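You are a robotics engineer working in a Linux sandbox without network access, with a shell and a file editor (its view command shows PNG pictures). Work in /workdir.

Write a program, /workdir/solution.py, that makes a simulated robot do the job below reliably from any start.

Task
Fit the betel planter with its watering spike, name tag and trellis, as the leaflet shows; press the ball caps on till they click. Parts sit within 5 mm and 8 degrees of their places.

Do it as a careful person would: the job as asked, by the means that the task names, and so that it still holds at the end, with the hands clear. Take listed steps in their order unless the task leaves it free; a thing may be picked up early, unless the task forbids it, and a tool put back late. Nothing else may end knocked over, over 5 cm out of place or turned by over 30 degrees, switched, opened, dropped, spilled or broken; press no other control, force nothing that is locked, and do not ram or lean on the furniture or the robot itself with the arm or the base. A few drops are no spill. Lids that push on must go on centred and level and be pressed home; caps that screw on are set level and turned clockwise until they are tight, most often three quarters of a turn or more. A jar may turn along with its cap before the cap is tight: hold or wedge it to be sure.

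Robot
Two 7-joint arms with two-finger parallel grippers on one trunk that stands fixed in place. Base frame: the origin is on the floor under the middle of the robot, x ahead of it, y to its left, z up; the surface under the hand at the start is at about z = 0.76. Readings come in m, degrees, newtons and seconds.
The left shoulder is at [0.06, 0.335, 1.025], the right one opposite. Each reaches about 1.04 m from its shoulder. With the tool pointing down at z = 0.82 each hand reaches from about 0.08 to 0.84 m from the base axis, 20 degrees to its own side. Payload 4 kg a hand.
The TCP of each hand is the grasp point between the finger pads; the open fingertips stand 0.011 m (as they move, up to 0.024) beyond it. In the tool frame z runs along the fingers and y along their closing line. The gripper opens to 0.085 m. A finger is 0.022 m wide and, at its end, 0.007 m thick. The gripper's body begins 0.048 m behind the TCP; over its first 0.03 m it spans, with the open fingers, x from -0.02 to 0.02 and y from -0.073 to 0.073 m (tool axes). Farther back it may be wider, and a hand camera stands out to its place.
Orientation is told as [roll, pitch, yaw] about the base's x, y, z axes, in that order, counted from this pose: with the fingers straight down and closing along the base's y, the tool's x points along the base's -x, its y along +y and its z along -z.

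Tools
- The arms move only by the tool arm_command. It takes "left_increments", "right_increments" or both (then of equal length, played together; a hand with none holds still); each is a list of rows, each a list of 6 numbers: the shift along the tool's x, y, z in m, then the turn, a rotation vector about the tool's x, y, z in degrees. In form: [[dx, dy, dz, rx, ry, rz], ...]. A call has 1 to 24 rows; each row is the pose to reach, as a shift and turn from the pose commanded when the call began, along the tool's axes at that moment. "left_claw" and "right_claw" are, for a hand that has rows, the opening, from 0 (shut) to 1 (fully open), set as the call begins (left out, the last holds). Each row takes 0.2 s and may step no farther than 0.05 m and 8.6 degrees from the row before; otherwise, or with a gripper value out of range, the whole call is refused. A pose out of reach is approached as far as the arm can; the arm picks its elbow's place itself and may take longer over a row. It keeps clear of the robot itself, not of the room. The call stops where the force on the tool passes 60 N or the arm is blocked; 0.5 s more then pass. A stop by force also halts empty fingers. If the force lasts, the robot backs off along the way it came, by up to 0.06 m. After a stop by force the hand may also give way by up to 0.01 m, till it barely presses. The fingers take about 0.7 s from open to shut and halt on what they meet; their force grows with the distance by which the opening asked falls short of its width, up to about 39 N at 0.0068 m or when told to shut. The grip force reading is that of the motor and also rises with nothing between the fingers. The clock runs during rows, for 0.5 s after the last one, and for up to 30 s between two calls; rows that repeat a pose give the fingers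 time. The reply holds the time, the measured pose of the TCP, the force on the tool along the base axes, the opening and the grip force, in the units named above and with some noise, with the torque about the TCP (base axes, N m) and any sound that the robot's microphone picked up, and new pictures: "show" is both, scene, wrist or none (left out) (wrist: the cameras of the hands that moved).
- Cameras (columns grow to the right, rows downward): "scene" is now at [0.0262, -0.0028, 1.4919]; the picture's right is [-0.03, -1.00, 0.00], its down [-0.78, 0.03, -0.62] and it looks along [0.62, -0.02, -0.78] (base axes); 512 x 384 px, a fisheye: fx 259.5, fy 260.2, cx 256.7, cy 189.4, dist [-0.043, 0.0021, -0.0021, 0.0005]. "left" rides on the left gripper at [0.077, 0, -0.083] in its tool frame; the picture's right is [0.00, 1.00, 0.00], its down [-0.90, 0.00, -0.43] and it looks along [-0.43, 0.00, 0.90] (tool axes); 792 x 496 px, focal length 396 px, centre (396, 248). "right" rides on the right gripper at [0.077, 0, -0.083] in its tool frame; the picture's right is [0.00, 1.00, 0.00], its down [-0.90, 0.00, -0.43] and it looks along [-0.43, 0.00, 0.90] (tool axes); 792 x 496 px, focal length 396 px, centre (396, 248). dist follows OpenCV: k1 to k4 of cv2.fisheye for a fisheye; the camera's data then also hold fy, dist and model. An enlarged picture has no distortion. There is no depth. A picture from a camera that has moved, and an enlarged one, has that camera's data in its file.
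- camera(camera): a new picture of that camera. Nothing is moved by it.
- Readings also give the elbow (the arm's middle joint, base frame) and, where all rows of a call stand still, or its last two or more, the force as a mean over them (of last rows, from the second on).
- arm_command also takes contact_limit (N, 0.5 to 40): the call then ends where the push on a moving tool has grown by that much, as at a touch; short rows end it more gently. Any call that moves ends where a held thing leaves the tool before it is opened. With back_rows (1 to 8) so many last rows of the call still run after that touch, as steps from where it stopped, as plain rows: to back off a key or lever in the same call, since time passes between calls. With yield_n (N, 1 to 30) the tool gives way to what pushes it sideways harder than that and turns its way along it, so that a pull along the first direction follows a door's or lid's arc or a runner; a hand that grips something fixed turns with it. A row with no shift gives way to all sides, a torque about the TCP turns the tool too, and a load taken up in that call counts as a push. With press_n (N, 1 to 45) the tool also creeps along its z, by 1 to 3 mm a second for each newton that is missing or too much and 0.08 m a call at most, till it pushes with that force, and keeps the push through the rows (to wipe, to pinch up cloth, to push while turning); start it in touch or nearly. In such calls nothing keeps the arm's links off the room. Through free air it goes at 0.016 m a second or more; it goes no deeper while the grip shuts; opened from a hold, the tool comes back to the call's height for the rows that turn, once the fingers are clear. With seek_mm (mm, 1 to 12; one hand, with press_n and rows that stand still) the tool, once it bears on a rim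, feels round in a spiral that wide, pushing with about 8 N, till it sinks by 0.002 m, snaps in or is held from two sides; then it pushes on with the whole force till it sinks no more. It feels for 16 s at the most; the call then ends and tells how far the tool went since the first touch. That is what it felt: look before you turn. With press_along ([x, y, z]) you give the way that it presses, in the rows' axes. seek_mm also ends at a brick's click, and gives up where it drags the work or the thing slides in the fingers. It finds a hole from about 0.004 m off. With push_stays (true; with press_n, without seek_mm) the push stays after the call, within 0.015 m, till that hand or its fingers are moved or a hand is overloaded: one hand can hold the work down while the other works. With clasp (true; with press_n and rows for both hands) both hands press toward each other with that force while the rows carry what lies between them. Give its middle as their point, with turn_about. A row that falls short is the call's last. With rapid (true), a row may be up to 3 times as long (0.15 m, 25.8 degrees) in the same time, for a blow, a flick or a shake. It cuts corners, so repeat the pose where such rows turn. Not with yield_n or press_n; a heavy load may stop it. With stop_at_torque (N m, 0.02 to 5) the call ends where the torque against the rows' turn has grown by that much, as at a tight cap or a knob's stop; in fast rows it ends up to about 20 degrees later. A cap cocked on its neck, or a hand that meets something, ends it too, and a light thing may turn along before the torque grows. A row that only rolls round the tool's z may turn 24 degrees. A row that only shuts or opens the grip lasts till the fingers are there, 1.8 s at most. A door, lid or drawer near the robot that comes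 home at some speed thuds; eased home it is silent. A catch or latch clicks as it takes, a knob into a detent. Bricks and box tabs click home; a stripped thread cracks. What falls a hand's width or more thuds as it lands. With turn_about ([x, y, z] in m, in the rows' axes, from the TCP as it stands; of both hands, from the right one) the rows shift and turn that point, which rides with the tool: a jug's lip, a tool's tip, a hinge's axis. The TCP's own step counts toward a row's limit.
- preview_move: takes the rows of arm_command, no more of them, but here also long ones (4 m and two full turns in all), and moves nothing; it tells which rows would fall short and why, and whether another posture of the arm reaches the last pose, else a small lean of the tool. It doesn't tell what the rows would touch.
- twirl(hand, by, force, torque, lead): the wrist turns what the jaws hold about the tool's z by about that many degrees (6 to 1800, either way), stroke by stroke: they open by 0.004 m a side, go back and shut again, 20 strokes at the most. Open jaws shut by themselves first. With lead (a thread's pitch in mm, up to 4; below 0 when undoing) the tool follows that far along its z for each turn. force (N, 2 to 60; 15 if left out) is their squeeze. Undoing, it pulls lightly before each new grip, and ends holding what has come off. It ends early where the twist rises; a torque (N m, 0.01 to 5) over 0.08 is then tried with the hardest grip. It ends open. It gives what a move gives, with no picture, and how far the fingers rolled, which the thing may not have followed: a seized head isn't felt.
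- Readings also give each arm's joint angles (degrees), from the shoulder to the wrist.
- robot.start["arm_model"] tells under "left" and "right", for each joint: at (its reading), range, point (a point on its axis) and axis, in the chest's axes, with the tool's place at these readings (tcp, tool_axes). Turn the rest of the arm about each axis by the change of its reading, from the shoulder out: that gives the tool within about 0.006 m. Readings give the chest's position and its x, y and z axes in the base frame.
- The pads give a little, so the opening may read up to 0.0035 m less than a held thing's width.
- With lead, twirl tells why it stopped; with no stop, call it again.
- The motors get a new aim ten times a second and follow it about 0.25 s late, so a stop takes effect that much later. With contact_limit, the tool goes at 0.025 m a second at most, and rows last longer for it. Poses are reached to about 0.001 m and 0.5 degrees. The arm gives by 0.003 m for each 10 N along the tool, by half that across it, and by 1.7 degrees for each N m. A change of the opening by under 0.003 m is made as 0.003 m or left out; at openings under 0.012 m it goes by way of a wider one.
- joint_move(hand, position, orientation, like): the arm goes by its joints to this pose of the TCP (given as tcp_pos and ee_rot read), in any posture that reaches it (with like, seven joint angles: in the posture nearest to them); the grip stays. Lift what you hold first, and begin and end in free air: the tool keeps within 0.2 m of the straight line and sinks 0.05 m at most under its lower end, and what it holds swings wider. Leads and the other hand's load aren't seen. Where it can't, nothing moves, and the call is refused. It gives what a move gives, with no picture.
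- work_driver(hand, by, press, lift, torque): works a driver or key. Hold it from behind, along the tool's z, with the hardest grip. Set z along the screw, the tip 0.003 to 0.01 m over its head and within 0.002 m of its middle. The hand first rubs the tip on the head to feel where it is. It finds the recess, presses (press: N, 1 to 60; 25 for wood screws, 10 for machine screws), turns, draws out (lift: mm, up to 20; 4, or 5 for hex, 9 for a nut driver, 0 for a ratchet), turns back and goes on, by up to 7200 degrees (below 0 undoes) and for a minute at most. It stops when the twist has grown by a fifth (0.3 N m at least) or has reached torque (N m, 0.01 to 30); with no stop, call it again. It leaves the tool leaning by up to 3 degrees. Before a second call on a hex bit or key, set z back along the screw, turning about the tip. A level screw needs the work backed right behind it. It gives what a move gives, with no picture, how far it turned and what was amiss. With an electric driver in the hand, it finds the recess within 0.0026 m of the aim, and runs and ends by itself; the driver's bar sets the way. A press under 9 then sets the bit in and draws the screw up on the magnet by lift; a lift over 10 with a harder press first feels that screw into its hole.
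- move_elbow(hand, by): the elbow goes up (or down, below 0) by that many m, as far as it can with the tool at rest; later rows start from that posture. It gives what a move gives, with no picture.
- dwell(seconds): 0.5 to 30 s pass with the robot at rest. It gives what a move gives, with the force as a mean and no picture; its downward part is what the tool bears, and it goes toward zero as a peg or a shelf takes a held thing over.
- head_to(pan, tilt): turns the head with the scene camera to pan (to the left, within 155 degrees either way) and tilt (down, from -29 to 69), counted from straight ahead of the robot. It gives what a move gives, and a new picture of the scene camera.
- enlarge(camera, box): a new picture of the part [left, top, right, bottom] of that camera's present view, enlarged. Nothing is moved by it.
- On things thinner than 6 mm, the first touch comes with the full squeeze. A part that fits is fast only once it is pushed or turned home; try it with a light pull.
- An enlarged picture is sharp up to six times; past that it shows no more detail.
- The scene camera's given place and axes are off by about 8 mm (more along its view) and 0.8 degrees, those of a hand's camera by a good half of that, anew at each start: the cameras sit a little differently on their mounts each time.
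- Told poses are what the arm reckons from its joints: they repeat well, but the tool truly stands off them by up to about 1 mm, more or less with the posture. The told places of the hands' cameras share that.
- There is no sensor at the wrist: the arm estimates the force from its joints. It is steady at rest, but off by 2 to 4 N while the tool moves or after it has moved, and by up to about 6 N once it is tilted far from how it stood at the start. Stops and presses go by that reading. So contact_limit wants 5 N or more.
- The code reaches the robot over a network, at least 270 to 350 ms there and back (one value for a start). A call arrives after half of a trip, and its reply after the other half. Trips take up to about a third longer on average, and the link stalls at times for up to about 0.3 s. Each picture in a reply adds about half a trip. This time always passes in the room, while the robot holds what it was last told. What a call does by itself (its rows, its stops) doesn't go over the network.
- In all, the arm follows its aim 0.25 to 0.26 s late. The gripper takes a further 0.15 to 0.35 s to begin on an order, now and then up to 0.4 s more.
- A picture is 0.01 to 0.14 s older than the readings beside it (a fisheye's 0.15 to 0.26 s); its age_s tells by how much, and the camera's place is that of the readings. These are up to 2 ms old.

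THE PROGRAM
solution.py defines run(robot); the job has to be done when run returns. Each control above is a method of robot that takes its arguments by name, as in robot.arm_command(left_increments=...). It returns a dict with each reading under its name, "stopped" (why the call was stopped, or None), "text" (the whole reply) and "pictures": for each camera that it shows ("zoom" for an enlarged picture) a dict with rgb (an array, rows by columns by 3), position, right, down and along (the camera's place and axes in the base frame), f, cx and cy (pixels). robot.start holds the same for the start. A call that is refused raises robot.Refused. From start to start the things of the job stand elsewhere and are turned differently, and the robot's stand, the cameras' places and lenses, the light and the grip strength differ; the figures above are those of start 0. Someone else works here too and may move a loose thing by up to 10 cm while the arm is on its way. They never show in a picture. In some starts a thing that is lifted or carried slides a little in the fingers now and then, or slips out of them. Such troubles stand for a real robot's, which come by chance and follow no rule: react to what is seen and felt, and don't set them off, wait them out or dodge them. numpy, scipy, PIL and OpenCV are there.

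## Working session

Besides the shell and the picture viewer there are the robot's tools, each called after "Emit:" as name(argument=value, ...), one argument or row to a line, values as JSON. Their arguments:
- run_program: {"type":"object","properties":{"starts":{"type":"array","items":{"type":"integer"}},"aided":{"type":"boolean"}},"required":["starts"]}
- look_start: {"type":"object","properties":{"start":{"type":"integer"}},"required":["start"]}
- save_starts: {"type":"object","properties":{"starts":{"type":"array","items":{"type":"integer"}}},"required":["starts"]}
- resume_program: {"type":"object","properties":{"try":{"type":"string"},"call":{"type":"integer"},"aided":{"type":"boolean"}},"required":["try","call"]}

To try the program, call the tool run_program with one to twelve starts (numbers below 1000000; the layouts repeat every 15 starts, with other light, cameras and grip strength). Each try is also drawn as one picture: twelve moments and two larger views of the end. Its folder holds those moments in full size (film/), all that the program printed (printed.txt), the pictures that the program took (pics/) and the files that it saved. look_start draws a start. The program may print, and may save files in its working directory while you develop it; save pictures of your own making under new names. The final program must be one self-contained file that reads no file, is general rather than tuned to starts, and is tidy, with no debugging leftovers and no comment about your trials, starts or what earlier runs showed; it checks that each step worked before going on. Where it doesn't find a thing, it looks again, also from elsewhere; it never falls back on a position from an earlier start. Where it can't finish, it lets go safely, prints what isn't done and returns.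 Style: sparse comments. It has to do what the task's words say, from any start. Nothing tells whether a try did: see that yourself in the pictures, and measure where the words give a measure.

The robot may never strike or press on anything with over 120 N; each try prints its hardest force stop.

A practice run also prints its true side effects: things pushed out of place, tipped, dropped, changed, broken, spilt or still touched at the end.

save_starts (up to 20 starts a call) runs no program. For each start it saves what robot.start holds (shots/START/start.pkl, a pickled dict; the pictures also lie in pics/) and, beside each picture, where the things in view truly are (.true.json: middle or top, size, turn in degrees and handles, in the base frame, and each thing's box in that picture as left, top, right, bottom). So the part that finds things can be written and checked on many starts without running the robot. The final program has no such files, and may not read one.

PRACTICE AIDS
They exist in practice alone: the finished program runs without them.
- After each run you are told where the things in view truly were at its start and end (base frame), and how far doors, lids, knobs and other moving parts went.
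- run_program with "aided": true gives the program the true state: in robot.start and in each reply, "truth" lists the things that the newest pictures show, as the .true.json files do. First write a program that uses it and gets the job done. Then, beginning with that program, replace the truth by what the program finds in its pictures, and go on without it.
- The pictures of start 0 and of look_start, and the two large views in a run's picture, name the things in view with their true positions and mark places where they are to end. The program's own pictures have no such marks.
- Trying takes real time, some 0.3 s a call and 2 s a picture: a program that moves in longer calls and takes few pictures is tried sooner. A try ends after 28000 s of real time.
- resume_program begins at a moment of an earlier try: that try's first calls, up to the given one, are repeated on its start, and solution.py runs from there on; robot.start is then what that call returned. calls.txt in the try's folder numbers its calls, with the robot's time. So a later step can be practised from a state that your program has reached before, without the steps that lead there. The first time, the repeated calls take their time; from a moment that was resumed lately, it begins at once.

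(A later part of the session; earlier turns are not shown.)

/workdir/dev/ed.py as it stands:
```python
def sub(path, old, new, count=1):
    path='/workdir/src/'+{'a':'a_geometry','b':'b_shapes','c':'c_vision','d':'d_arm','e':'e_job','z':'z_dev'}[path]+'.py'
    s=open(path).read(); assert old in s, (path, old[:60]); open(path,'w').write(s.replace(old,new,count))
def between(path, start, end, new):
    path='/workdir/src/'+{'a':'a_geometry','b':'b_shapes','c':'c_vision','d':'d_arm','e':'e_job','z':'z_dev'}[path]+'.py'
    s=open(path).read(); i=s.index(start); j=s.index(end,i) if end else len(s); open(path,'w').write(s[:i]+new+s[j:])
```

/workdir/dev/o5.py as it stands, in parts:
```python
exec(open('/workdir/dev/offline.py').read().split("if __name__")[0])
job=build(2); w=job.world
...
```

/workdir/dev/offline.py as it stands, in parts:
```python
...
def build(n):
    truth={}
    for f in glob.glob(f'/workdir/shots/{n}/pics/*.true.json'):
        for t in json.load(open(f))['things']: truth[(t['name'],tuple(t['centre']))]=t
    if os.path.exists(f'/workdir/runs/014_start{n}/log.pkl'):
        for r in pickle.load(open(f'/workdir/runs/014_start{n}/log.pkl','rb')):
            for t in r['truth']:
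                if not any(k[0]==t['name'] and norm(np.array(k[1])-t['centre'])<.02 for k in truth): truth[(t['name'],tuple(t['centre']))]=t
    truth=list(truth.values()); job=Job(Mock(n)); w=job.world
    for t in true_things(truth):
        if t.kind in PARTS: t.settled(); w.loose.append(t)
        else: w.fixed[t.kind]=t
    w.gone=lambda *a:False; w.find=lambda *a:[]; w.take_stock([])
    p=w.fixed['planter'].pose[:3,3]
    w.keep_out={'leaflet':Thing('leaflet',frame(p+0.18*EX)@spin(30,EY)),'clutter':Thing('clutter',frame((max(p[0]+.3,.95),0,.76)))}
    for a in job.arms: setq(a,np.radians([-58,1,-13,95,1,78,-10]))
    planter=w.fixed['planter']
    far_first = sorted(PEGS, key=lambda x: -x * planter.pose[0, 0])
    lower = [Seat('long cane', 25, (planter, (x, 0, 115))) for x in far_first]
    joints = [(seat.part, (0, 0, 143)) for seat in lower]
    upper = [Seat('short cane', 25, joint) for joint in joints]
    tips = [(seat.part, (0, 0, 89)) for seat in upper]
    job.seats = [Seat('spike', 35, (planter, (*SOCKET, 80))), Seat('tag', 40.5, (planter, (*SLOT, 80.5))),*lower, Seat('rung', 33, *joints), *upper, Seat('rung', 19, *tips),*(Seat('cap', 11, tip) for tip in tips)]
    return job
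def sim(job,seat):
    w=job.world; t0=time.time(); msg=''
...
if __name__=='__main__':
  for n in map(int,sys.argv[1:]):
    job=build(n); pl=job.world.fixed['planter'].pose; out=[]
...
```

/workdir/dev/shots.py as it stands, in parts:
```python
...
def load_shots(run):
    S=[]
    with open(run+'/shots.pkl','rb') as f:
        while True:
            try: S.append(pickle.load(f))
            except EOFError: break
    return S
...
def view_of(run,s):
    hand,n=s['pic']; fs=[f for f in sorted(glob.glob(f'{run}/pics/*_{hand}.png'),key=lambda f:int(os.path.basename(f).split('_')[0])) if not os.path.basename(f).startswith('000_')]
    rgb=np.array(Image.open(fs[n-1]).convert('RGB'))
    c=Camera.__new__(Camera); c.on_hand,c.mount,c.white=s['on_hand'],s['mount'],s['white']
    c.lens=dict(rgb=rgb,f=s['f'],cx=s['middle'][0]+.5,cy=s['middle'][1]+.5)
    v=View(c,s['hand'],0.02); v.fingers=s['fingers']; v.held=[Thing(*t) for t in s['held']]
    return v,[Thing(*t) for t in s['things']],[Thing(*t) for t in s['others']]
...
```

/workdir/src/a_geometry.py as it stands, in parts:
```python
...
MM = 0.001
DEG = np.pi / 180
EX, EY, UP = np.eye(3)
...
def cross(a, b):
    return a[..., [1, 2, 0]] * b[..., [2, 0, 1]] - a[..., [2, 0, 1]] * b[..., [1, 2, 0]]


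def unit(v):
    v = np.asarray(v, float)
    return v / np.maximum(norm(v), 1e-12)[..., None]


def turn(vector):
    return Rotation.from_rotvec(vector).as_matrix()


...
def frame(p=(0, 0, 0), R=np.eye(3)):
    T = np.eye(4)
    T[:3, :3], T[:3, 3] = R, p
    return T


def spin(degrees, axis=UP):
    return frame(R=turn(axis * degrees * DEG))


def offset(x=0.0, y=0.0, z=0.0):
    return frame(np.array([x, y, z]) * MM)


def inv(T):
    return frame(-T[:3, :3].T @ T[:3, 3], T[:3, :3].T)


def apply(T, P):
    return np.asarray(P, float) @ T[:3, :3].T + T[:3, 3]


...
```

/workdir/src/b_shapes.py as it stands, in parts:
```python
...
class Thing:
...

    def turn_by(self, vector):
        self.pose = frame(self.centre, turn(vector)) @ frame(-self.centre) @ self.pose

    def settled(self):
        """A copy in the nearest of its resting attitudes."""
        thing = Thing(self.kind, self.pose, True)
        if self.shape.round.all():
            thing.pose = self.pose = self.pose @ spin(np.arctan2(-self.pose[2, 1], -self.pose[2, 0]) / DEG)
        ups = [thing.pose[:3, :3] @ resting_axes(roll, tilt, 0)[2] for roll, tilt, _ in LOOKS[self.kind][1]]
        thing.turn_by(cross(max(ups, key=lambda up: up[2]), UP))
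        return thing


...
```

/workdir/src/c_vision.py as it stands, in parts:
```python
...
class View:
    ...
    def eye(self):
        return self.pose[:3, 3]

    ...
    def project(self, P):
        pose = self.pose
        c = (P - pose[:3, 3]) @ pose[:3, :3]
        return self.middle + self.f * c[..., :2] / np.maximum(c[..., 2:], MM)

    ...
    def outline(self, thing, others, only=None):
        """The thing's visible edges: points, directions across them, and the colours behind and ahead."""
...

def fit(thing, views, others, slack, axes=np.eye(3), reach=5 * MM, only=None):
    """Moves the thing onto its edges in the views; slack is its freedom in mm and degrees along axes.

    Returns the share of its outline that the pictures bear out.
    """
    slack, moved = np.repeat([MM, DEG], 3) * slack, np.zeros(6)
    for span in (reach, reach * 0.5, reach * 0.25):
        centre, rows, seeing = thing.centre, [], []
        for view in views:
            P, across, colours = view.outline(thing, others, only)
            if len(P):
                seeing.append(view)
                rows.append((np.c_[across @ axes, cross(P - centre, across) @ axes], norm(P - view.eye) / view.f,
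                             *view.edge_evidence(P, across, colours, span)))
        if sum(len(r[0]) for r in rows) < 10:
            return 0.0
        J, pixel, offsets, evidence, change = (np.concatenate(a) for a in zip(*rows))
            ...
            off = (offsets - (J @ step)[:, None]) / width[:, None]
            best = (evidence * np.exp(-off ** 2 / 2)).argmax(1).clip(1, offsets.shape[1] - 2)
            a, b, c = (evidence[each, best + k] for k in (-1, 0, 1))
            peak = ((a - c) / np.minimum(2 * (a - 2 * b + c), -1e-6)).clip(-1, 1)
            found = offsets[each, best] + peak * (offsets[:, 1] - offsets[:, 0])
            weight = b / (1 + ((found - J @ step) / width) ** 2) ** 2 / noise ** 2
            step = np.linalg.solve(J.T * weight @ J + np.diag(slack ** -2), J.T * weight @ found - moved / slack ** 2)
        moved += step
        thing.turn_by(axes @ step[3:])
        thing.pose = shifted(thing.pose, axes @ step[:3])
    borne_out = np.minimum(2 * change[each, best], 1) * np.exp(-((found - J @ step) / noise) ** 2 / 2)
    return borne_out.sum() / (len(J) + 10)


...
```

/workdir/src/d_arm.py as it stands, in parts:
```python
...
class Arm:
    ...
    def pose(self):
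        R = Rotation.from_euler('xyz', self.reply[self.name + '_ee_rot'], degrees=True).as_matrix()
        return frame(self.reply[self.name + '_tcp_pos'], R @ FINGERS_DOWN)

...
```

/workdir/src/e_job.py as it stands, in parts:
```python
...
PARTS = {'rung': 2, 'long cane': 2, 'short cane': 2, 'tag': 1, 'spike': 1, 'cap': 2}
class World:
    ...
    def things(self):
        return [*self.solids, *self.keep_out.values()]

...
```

View /tmp/s1.png

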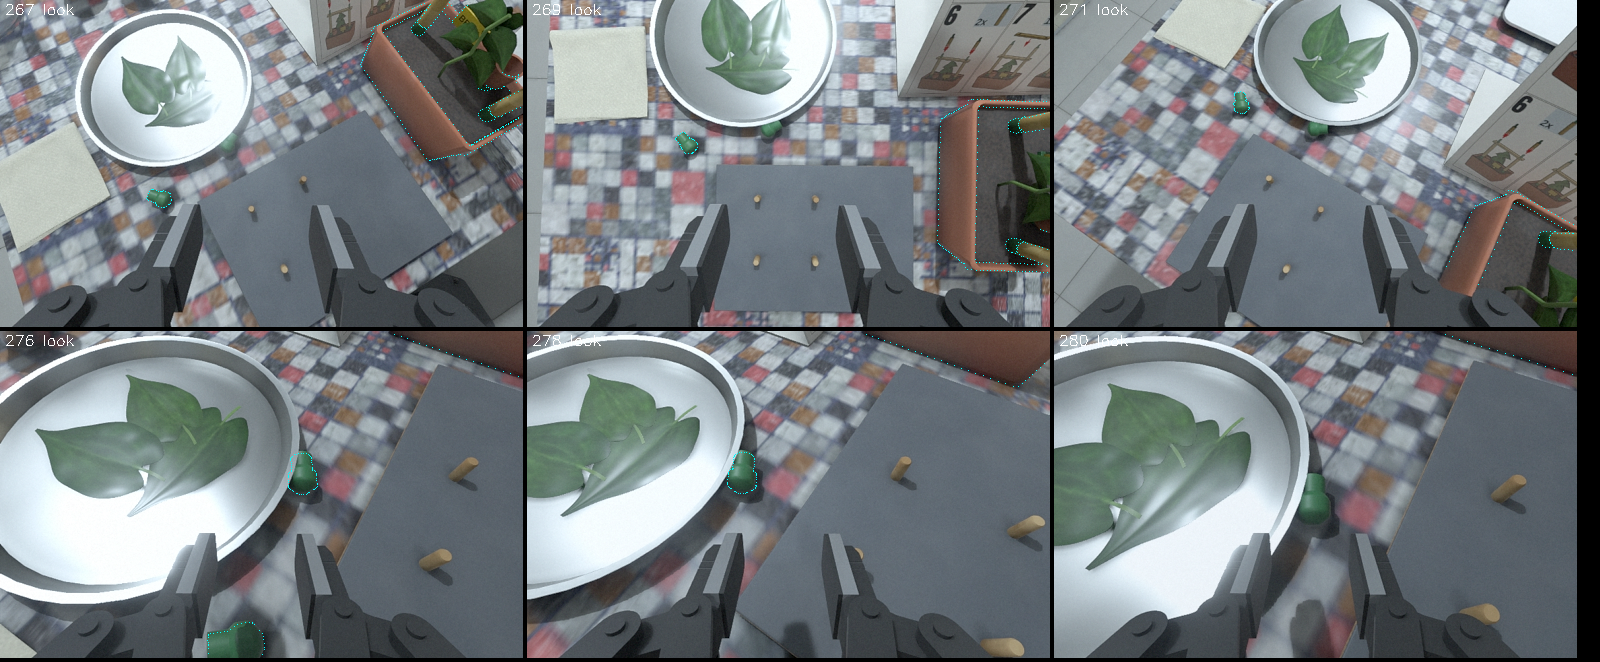

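```bash
cd /workdir && cat > /tmp/e.py <<'EOF'
exec(open('/workdir/dev/ed.py').read())
sub('b','''    def turn_by(self, vector):
        self.pose = frame(self.centre, turn(vector)) @ frame(-self.centre) @ self.pose
''','''    def turn_by(self, vector, pivot):
        self.pose = frame(pivot, turn(vector)) @ frame(-pivot) @ self.pose
''')
sub('b',"thing.turn_by(cross(max(ups, key=lambda up: up[2]), UP))","thing.turn_by(cross(max(ups, key=lambda up: up[2]), UP), thing.centre)")
sub('c','''def fit(thing, views, others, slack, axes=np.eye(3), reach=5 * MM, only=None):
    """Moves the thing onto its edges in the views; slack is its freedom in mm and degrees along axes.
''','''def fit(thing, views, others, slack, reach=5 * MM, only=None, pivot=None):
    """Moves the thing onto its edges in the views; slack is its freedom in mm and degrees, in the frame pivot if given.
''')
sub('c',"""        centre, rows, seeing = thing.centre, [], []
""","""        about = frame(thing.centre) if pivot is None else pivot
        axes, centre, rows, seeing = about[:3, :3], about[:3, 3], [], []
""")
sub('c',"thing.turn_by(axes @ step[3:])","thing.turn_by(axes @ step[3:], centre)")
EOF
python /tmp/e.py; cat > dev/inhand.py <<'EOF'
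exec(open('/workdir/dev/shots.py').read().split("if __name__")[0])
import multiprocessing as mp
REAL={('020_start4','rung',255,275),('020_start9','spike',43,60),('020_start9','tag',66,100),('020_start4','short cane',170,172),('020_start12','tag',0,200)}
def samples():
    for run in sorted(glob.glob('/workdir/runs/020_start*')):
        anchor=None; n=0
        for s in load_shots(run):
            if s['name']=='take': anchor=None; n=0
            if s['name']!='held': continue
            kind=s['things'][0][0]
            if anchor is None: anchor=s['anchor']
            n+=1
            if any(run.endswith(r) and kind==k and a<=s['call']<=b for r,k,a,b in REAL): continue
            if n in (2,3) and (s['hand']@anchor)[2,2]>0.98: yield run,s,anchor
def estimate(view,kind,anchor,others,P):
    hand=view.hand; ahead=unit(cross(hand[:3,1],UP))
    pads=frame(apply(hand,(0,0,12*MM)),np.stack([ahead,hand[:3,1],cross(ahead,hand[:3,1])],1))
    def fitted(sunk,tipped,slack,reach):
        part=Thing(kind,pads@offset(z=-sunk)@spin(tipped,EY)@inv(pads)@hand@anchor)
        support=fit(part,[view],others,slack,reach*MM,pivot=pads)
        length=len(np.unique(view.project(view.outline(part,others)[0])//4,axis=0))
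        return support*length,support,part.pose
    A=fitted(0,0,P['A'],3)
    B=max((fitted(s,t,P['B'],P['reach']) for s,t in P['starts']),key=lambda f:f[0])
    return A,B,pads
P=dict(A=(0.2,1.5,0.2,0.7,0.2,0.7),B=(0.3,1.5,2,0.7,1.5,0.7),reach=3,starts=[(4,0),(4,-3),(4,3)])
def work(a):
    run,s,anchor=a; v,things,others=view_of(run,s); v.held=[]; kind=things[0].kind; out=[]
    true=s['hand']@anchor; foot=np.array([75*MM,0,0]) if kind=='rung' else np.zeros(3)
    for sunk,tipped in ((0,0),(3.5,0),(3.5,2.5),(3.5,-2.5),(7,4)):
        _,_,pads=None,None,None
        hand=v.hand; ahead=unit(cross(hand[:3,1],UP)); pads=frame(apply(hand,(0,0,12*MM)),np.stack([ahead,hand[:3,1],cross(ahead,hand[:3,1])],1))
        fake=inv(hand)@pads@inv(offset(z=-sunk)@spin(tipped,EY))@inv(pads)@true
        A,B,_=estimate(v,kind,fake,others,P)
        out.append((B[0]/max(A[0],1),A[1],(apply(A[2],foot)-apply(true,foot))@pads[:3,:3]/MM,(apply(B[2],foot)-apply(true,foot))@pads[:3,:3]/MM))
    tool=inv(anchor)
    return run[-7:],s['call'],kind,round(np.arctan2(tool[0,2]+tool[1,2],-tool[2,2])/DEG),out
if __name__=='__main__':
    S=list(samples()); print(len(S))
    with mp.Pool(2) as p: R=p.map(work,S)
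    pickle.dump(R,open('/tmp/inhand.pkl','wb'))
    for kind in PARTS:
        r=[x[4] for x in R if x[2]==kind]
        if not r: continue
        print(kind,len(r))
        for i,name in enumerate(['none','sink','+2.5','-2.5','7,+4']):
            ratio=np.array([x[i][0] for x in r]); a=np.array([x[i][2] for x in r]); b=np.array([x[i][3] for x in r])
            f=lambda e:'ahead rms %.1f max %.1f, side rms %.1f, z rms %.1f'%(np.sqrt((e[:,0]**2).mean()),np.abs(e[:,0]).max(),np.sqrt((e[:,1]**2).mean()),np.sqrt((e[:,2]**2).mean()))
            print('  ',name,'ratio',np.percentile(ratio,[0,20,50,80,100]).round(2),'A:',f(a),'| B:',f(b))
EOF
export OMP_NUM_THREADS=1 OPENBLAS_NUM_THREADS=1; time python dev/inhand.py
```

```text
136
rung 26
   none ratio [0.99 0.99 1.01 1.03 1.09] A: ahead rms 0.3 max 0.8, side rms 0.5, z rms 0.3 | B: ahead rms 0.4 max 0.5, side rms 0.5, z rms 1.1
   sink ratio [0.96 1.15 1.29 1.88 2.43] A: ahead rms 0.6 max 1.2, side rms 0.5, z rms 2.9 | B: ahead rms 0.3 max 0.6, side rms 0.5, z rms 0.8
   +2.5 ratio [0.92 1.03 1.06 1.11 1.76] A: ahead rms 0.6 max 1.1, side rms 0.5, z rms 0.3 | B: ahead rms 0.3 max 0.6, side rms 0.5, z rms 0.9
   -2.5 ratio [0.89 1.6  2.15 3.71 5.17] A: ahead rms 0.2 max 0.4, side rms 0.6, z rms 6.6 | B: ahead rms 0.3 max 0.6, side rms 0.5, z rms 0.8
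   7,+4 ratio [0.72 0.79 1.11 1.17 1.76] A: ahead rms 0.9 max 1.5, side rms 0.5, z rms 1.5 | B: ahead rms 0.3 max 0.8, side rms 0.5, z rms 0.7
long cane 28
   none ratio [0.95 0.97 1.01 1.05 1.16] A: ahead rms 0.3 max 0.8, side rms 0.5, z rms 0.1 | B: ahead rms 0.9 max 1.9, side rms 0.5, z rms 2.0
   sink ratio [1.08 1.17 1.24 1.39 1.46] A: ahead rms 0.3 max 0.6, side rms 0.5, z rms 3.5 | B: ahead rms 0.6 max 1.3, side rms 0.5, z rms 0.9
   +2.5 ratio [1.14 1.28 1.37 1.56 1.77] A: ahead rms 4.1 max 4.1, side rms 0.9, z rms 3.5 | B: ahead rms 0.7 max 1.5, side rms 0.5, z rms 1.2
   -2.5 ratio [1.13 1.43 1.48 1.54 1.63] A: ahead rms 4.0 max 4.2, side rms 0.5, z rms 3.6 | B: ahead rms 0.6 max 1.1, side rms 0.5, z rms 0.7
   7,+4 ratio [1.31 1.46 1.62 1.94 2.16] A: ahead rms 6.4 max 6.5, side rms 1.1, z rms 7.2 | B: ahead rms 0.6 max 1.1, side rms 0.5, z rms 0.9
short cane 28
   none ratio [0.76 1.   1.03 1.06 1.14] A: ahead rms 0.2 max 0.5, side rms 0.4, z rms 0.1 | B: ahead rms 0.6 max 1.3, side rms 0.5, z rms 0.8
   sink ratio [1.05 1.23 1.41 1.65 1.91] A: ahead rms 0.3 max 0.7, side rms 0.4, z rms 3.4 | B: ahead rms 0.5 max 1.4, side rms 0.5, z rms 0.7
   +2.5 ratio [1.1  1.27 1.48 1.68 1.9 ] A: ahead rms 2.3 max 2.4, side rms 0.5, z rms 3.5 | B: ahead rms 0.5 max 1.3, side rms 0.5, z rms 0.7
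   -2.5 ratio [1.06 1.32 1.49 1.65 1.89] A: ahead rms 2.4 max 2.7, side rms 0.5, z rms 3.5 | B: ahead rms 0.5 max 1.0, side rms 0.5, z rms 0.8
   7,+4 ratio [0.9  1.58 1.73 2.04 2.46] A: ahead rms 3.6 max 3.7, side rms 0.6, z rms 7.1 | B: ahead rms 0.6 max 1.3, side rms 0.5, z rms 0.8
tag 12
   none ratio [0.94 0.98 1.   1.09 1.12] A: ahead rms 0.1 max 0.1, side rms 0.4, z rms 0.0 | B: ahead rms 2.4 max 3.9, side rms 0.4, z rms 2.7
   sink ratio [0.94 0.97 1.12 1.15 1.31] A: ahead rms 0.1 max 0.3, side rms 0.4, z rms 3.5 | B: ahead rms 2.5 max 3.8, side rms 0.4, z rms 0.5
   +2.5 ratio [0.91 1.08 1.12 1.17 1.42] A: ahead rms 3.0 max 3.1, side rms 0.4, z rms 3.3 | B: ahead rms 0.8 max 1.9, side rms 0.4, z rms 0.4
   -2.5 ratio [0.89 0.97 1.04 1.32 1.6 ] A: ahead rms 3.0 max 3.1, side rms 0.4, z rms 3.9 | B: ahead rms 4.1 max 6.8, side rms 0.4, z rms 0.8
   7,+4 ratio [1.   1.04 1.14 1.47 1.95] A: ahead rms 4.5 max 4.8, side rms 0.4, z rms 6.7 | B: ahead rms 5.8 max 11.2, side rms 0.6, z rms 4.7
spike 14
   none ratio [0.97 0.99 1.02 1.04 1.05] A: ahead rms 0.5 max 1.0, side rms 0.5, z rms 0.3 | B: ahead rms 0.5 max 1.4, side rms 0.5, z rms 0.6
   sink ratio [1.19 1.33 2.02 3.89 5.5 ] A: ahead rms 0.6 max 1.2, side rms 0.6, z rms 3.1 | B: ahead rms 0.5 max 1.4, side rms 0.5, z rms 0.6
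   +2.5 ratio [1.34 1.74 2.04 3.18 4.22] A: ahead rms 2.1 max 3.0, side rms 0.6, z rms 3.2 | B: ahead rms 0.4 max 1.3, side rms 0.5, z rms 0.6
   -2.5 ratio [1.27 1.61 2.15 3.34 4.2 ] A: ahead rms 2.5 max 3.0, side rms 0.8, z rms 3.3 | B: ahead rms 0.6 max 1.3, side rms 0.5, z rms 0.7
   7,+4 ratio [1.86 2.09 3.39 4.3  5.32] A: ahead rms 3.2 max 3.4, side rms 1.0, z rms 7.1 | B: ahead rms 0.5 max 1.2, side rms 0.5, z rms 0.6
cap 28
   none ratio [0.51 0.82 1.   1.04 1.31] A: ahead rms 0.2 max 0.4, side rms 0.4, z rms 0.2 | B: ahead rms 1.0 max 2.5, side rms 0.4, z rms 2.3
   sink ratio [1.02 1.75 2.21 2.74 4.33] A: ahead rms 0.1 max 0.3, side rms 0.5, z rms 3.5 | B: ahead rms 0.8 max 2.3, side rms 0.4, z rms 1.0
   +2.5 ratio [1.04 1.59 2.28 2.68 5.37] A: ahead rms 0.8 max 1.0, side rms 0.4, z rms 3.5 | B: ahead rms 1.1 max 2.3, side rms 0.4, z rms 1.1
   -2.5 ratio [1.13 1.81 2.38 2.73 3.06] A: ahead rms 0.7 max 0.8, side rms 0.6, z rms 3.5 | B: ahead rms 0.6 max 1.5, side rms 0.4, z rms 0.9
   7,+4 ratio [1.04 1.79 2.71 4.33 8.07] A: ahead rms 0.9 max 1.1, side rms 0.5, z rms 7.0 | B: ahead rms 1.1 max 2.4, side rms 0.4, z rms 1.0
real	0m15.519s
user	0m28.735s
sys	0m1.222s
```

```bash
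cd /workdir && cat > solution.py <<'EOF'
import numpy as np
def run(robot):
    r=robot.joint_move(hand='right',position=[0.6,-0.15,1.05],orientation=[0,-20,10])
    from scipy.spatial.transform import Rotation as Ro
    P=lambda r:np.array(r['right_tcp_pos']); R=lambda r:Ro.from_euler('xyz',r['right_ee_rot'],degrees=True).as_matrix()@np.diag([-1.,1,-1])
    R0=Ro.from_euler('xyz',[0,-20,10],degrees=True).as_matrix()@np.diag([-1.,1,-1]); aim=np.array([0.6,-0.15,1.05]); out=[]
    def go(d,n=1,tag='',**k):
        nonlocal aim
        d=np.array(d)/1000; r=robot.arm_command(right_increments=[[*(R0.T@d*(i+1)/n),0,0,0] for i in range(n)],**k); aim=aim+d
        out.append(f"{tag}{np.round((P(r)-aim)*1000,1)}{np.round(Ro.from_matrix(R(r)@R0.T).as_rotvec(degrees=True),1)}".replace('  ',' ').replace('[ ','['))
        return (P(r)-aim)*1000
    for i in range(2): go((0,0,0),tag='still')
    for i in range(4): go((0,0.4,0),tag='y+.4')
    for i in range(2): go((0,-0.4,0),tag='y-.4')
    for i in range(3):
        go((0,0,-4),1,'d4',contact_limit=8); go((0,0,-10),3,'d10',contact_limit=8); go((0,0.8,14),2,'up')
    go((30,20,0),2,'far'); go((0,0,0),tag='still');go((-30,-20,0),2,'back'); go((0,0,0),tag='still'); go((0,0,0),5,tag='still5')
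    print('\n'.join(out))
EOF
```

```text
(no output)
```

Emit:
run_program(
  starts=[8],
  aided=true,
)

```text
start 8: the program ran to its end; ended at 29 s after 23 calls; force stops 0; side effects: none; picture: runs/021_start8/film.png
truly, at the start (base frame, m): betel planter middle [0.594, 0.001, 0.854], turned -35.0 degrees; long cane middle [0.628, 0.426, 0.839], turned -94.0 degrees; rung middle [0.488, -0.349, 0.782], turned -89.0 degrees; short cane middle [0.538, 0.432, 0.812], turned -94.0 degrees; long cane middle [0.623, 0.341, 0.839], turned -94.0 degrees; rung middle [0.548, -0.348, 0.782], turned -89.0 degrees; short cane middle [0.533, 0.347, 0.812], turned -94.0 degrees; watering spike middle [0.639, -0.236, 0.802], turned -152.0 degrees; name tag middle [0.624, -0.407, 0.807], turned -89.0 degrees; ball cap middle [0.637, 0.23, 0.78], turned 106.0 degrees; ball cap middle [0.494, 0.406, 0.78], turned -34.0 degrees; cane board middle [0.563, 0.345, 0.775], turned -94.0 degrees; rung board middle [0.558, -0.348, 0.782], turned -89.0 degrees
truly, at the end (base frame, m): betel planter middle [0.594, 0.001, 0.854], turned -35.0 degrees; long cane middle [0.628, 0.426, 0.839], turned -94.0 degrees; rung middle [0.488, -0.349, 0.782], turned -89.0 degrees; short cane middle [0.538, 0.432, 0.812], turned -94.0 degrees; long cane middle [0.623, 0.341, 0.839], turned -94.0 degrees; rung middle [0.548, -0.348, 0.782], turned -89.0 degrees; short cane middle [0.533, 0.347, 0.812], turned -94.0 degrees; watering spike middle [0.639, -0.236, 0.802], turned -152.0 degrees; name tag middle [0.624, -0.407, 0.807], turned -89.0 degrees; ball cap middle [0.637, 0.23, 0.78], turned 106.0 degrees; ball cap middle [0.494, 0.406, 0.78], turned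 -34.0 degrees; rung board middle [0.558, -0.348, 0.782], turned -89.0 degrees; leaflet middle [0.9, 0.016, 0.893], turned -79.0 degrees; cane board middle [0.563, 0.345, 0.775], turned -94.0 degrees; steel cup of fennel seeds middle [0.88, -0.3, 0.78], turned -90.0 degrees
still[0.2 0. -0.1][-0.1 0.2 -0. ]
still[0.2 0. -0.2][-0.1 0.2 -0. ]
y+.4[0.2 -0.4 -0.2][-0.1 0.2 -0. ]
y+.4[0.  0.5 -0.1][-0.1 0.2 -0. ]
y+.4[0. -0. -0.2][-0.1 0.2 -0. ]
y+.4[0. -0.4 -0.2][-0.1 0.2 -0. ]
y-.4[0. -0. -0.2][-0.1 0.2 -0. ]
y-.4[0.  0.4 -0.2][-0.1 0.2 -0. ]
d4[0.1 0.5 -0.2][-0.1 0.2 -0. ]
d10[0.6 -0.1 -0.4][-0.1 0.2 -0. ]
up[0.  0.4 -0.1][-0.  0.2 -0. ]
d4[0.1 -0. -0.2][-0.1 0.2 -0. ]
d10[0.1 0.2 -0.2][-0.1 0.2 -0. ]
up[0.1 0.6 0.4][-0.  0.1 -0. ]
d4[0.1 0.1 -0.3][-0.1 0.2 -0. ]
d10[0.3 -0.5 -0.4][-0.1 0.2 -0. ]
up[0.4 0.2 -0.1][-0.1 0.1 -0. ]
far[0.1 0. -0.7][-0.1 0.3 -0. ]
still[0. -0.3 -0.3][-0.1 0.2 -0. ]
back[-0.5 0.4 0.2][-0.1 -0. -0. ]
still[-0.3 0.5 0. ][-0.1 0.2 -0. ]
still5[-0.3 0.6 0.1][-0.1 0.2 -0. ]
```

```bash
cd /workdir; sed -n 1,30p dev/offline.py; ls shots | head -20
```

```text
import os,json,warnings; warnings.simplefilter('ignore')
exec(open('/workdir/dev/load.py').read())
class Mock:
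    class Refused(Exception): pass
    def __init__(s,n): s.start=pickle.load(open(f'/workdir/shots/{n}/start.pkl','rb'))
def setq(arm,q):
    T=arm.chain.forward(q[None])[0][0]; arm.reply=dict(arm.reply); arm.reply[arm.name+'_joint angles']=list(q/DEG); arm.reply[arm.name+'_tcp_pos']=T[:3,3]
    arm.reply[arm.name+'_ee_rot']=Rotation.from_matrix(T[:3,:3]@FINGERS_DOWN).as_euler('xyz',degrees=True); arm.aim=T
Arm.hop=lambda s,goal,q:setq(s,q)
def _line(s,*goals,**k):
    for g in goals: setq(s,s.posture(g,s.q))
Arm.line=_line
def _jaws(s,g): s.reply=dict(s.reply); s.reply[s.name+'_finger_gap']=g
Arm.jaws=_jaws
def build(n):
    truth={}
    for f in glob.glob(f'/workdir/shots/{n}/pics/*.true.json'):
        for t in json.load(open(f))['things']: truth[(t['name'],tuple(t['centre']))]=t
    if os.path.exists(f'/workdir/runs/014_start{n}/log.pkl'):
        for r in pickle.load(open(f'/workdir/runs/014_start{n}/log.pkl','rb')):
            for t in r['truth']:
                if not any(k[0]==t['name'] and norm(np.array(k[1])-t['centre'])<.02 for k in truth): truth[(t['name'],tuple(t['centre']))]=t
    truth=list(truth.values()); job=Job(Mock(n)); w=job.world
    for t in true_things(truth):
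        if t.kind in PARTS: t.settled(); w.loose.append(t)
        else: w.fixed[t.kind]=t
    w.gone=lambda *a:False; w.find=lambda *a:[]; w.take_stock([])
    p=w.fixed['planter'].pose[:3,3]
    w.keep_out={'leaflet':Thing('leaflet',frame(p+0.18*EX)@spin(30,EY)),'clutter':Thing('clutter',frame((max(p[0]+.3,.95),0,.76)))}
    for a in job.arms: setq(a,np.radians([-58,1,-13,95,1,78,-10]))
0
1
10
11
12
13
14
2
3
4
5
6
7
8
9
```

```bash
cd /workdir && cat > /tmp/t.py <<'EOF'
exec(open('/workdir/dev/offline.py').read().split("for n in")[0].split('if __name__')[0]) if False else None
src=open('/workdir/dev/offline.py').read(); exec(src[:src.index("    for a in job.arms: setq")]+"    return job\n")
for n in range(15):
    w=build(n).world; st=w.fixed.get('stand')
    out=[]
    for c in w.loose:
        if c.kind=='cap':
            p=apply(inv(st.pose),c.centre)/MM if st else np.zeros(3)
            out.append(f"{(c.centre/MM).round()} inside {min(150-abs(p[0]),110-abs(p[1])):.0f} t{np.arccos(c.pose[2,2])/DEG:.0f}")
    print(n,*out)
EOF
python /tmp/t.py; sed -n 30,60p dev/offline.py
```

```text
0 [567. 162. 780.] inside 50 t96 [479. 410. 780.] inside 4 t96
1 [703. 298. 775.] inside -23 t141 [633. 498. 780.] inside 2 t96
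2 [625. 586. 780.] inside 19 t96
3 [713. 241. 780.] inside 51 t96 [609. 251. 780.] inside 35 t96
4 [574. 387. 780.] inside 30 t96 [579. 242. 780.] inside 41 t96
5 [609. 341. 780.] inside 60 t96 [621. 291. 780.] inside 10 t96
6 [677. 608. 780.] inside 22 t96 [637. 545. 780.] inside 83 t96
7 [552. 359. 780.] inside 74 t96 [439. 441. 771.] inside -48 t80
8 [637. 230. 780.] inside 28 t96 [494. 406. 780.] inside 37 t96
9 [755. 492. 771.] inside -44 t96 [720. 347. 780.] inside 6 t96
10 [484. 446. 780.] inside 36 t96 [567. 215. 780.] inside 21 t96
11 [491. 379. 780.] inside 28 t96 [600. 392. 780.] inside 83 t96
12 [577. 350. 780.] inside 94 t96 [658. 300. 780.] inside 10 t96
13 [492. 526. 775.] inside 110 t142 [580. 332. 780.] inside 110 t96
14 [734. 319. 771.] inside -22 t96 [602. 407. 780.] inside 70 t96
    for a in job.arms: setq(a,np.radians([-58,1,-13,95,1,78,-10]))
    planter=w.fixed['planter']
    far_first = sorted(PEGS, key=lambda x: -x * planter.pose[0, 0])
    lower = [Seat('long cane', 25, (planter, (x, 0, 115))) for x in far_first]
    joints = [(seat.part, (0, 0, 143)) for seat in lower]
    upper = [Seat('short cane', 25, joint) for joint in joints]
    tips = [(seat.part, (0, 0, 89)) for seat in upper]
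    job.seats = [Seat('spike', 35, (planter, (*SOCKET, 80))), Seat('tag', 40.5, (planter, (*SLOT, 80.5))),*lower, Seat('rung', 33, *joints), *upper, Seat('rung', 19, *tips),*(Seat('cap', 11, tip) for tip in tips)]
    return job
def sim(job,seat):
    w=job.world; t0=time.time(); msg=''
    for attempt in range(3):
        parts=sorted([p for p in w.loose if p.kind==seat.kind],key=lambda p:norm(p.centre-seat.pose[:3,3])); target=seat
        plan=next(filter(None,(job.plan(p,seat) for p in parts)),None)
        if not plan:
            plan,target=next(((pl,l) for p in parts for l in job.laybys(p.kind,p.centre) if (pl:=job.plan(p,l))),(None,None))
            if not plan: return msg+'NO PLAN'
        _,arm,part,part.pose,hand,width,q=plan
        msg+=f"{arm.name[0]}{'W' if width>.04 else ''} c{plan.cost:.1f} t{np.arctan2(hand[0,2]+hand[1,2],-hand[2,2])/DEG:.0f}"
        job.use(arm); arm.jaws(width+OPEN_TO_TAKE); above=part.pose@hand@offset(z=-100)
        S=job.sights([(part,(part.pose@hand@offset(z=12))[:3,3])],above,arm.posture(above,q)); arm.travel(*S[0]); msg+=f' s{len(S)}'
        w.loose.remove(part); arm.jaws(width); arm.line(above,part.pose@hand); arm.hold=Hold(part.kind,inv(hand),width); arm.line(shifted(arm.aim,UP*LIFT))
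        pl=job.easiest_placing(target)
        if not pl: return msg+' NO PLACING'
        hover=shifted(target.poses[pl[0]]@hand,UP*(target.depth+.018))
        if target is seat:
            S=job.sights([(t,e) for (t,_),e in zip(seat.mouths,seat.entries)],hover,arm.posture(hover,pl.q)); arm.travel(*S[0]); msg+=f'{len(S)}'
        else: arm.travel(hover,arm.posture(hover,pl.q))
        msg+=f' h{pl.shy/MM:.0f}' if pl.shy>2*MM else ''; arm.line(hover,shifted(target.poses[pl[0]]@hand,UP*pl.shy)); arm.hold=None; arm.jaws(width+OPEN_TO_LEAVE); arm.line(arm.aim@offset(z=-50))
        if target is seat: break
        part.pose=target.poses[pl[0]]; part=part.settled(); w.loose.append(part); msg+=f' LAID t{np.arccos(part.pose[2,2])/DEG:.0f} '
```

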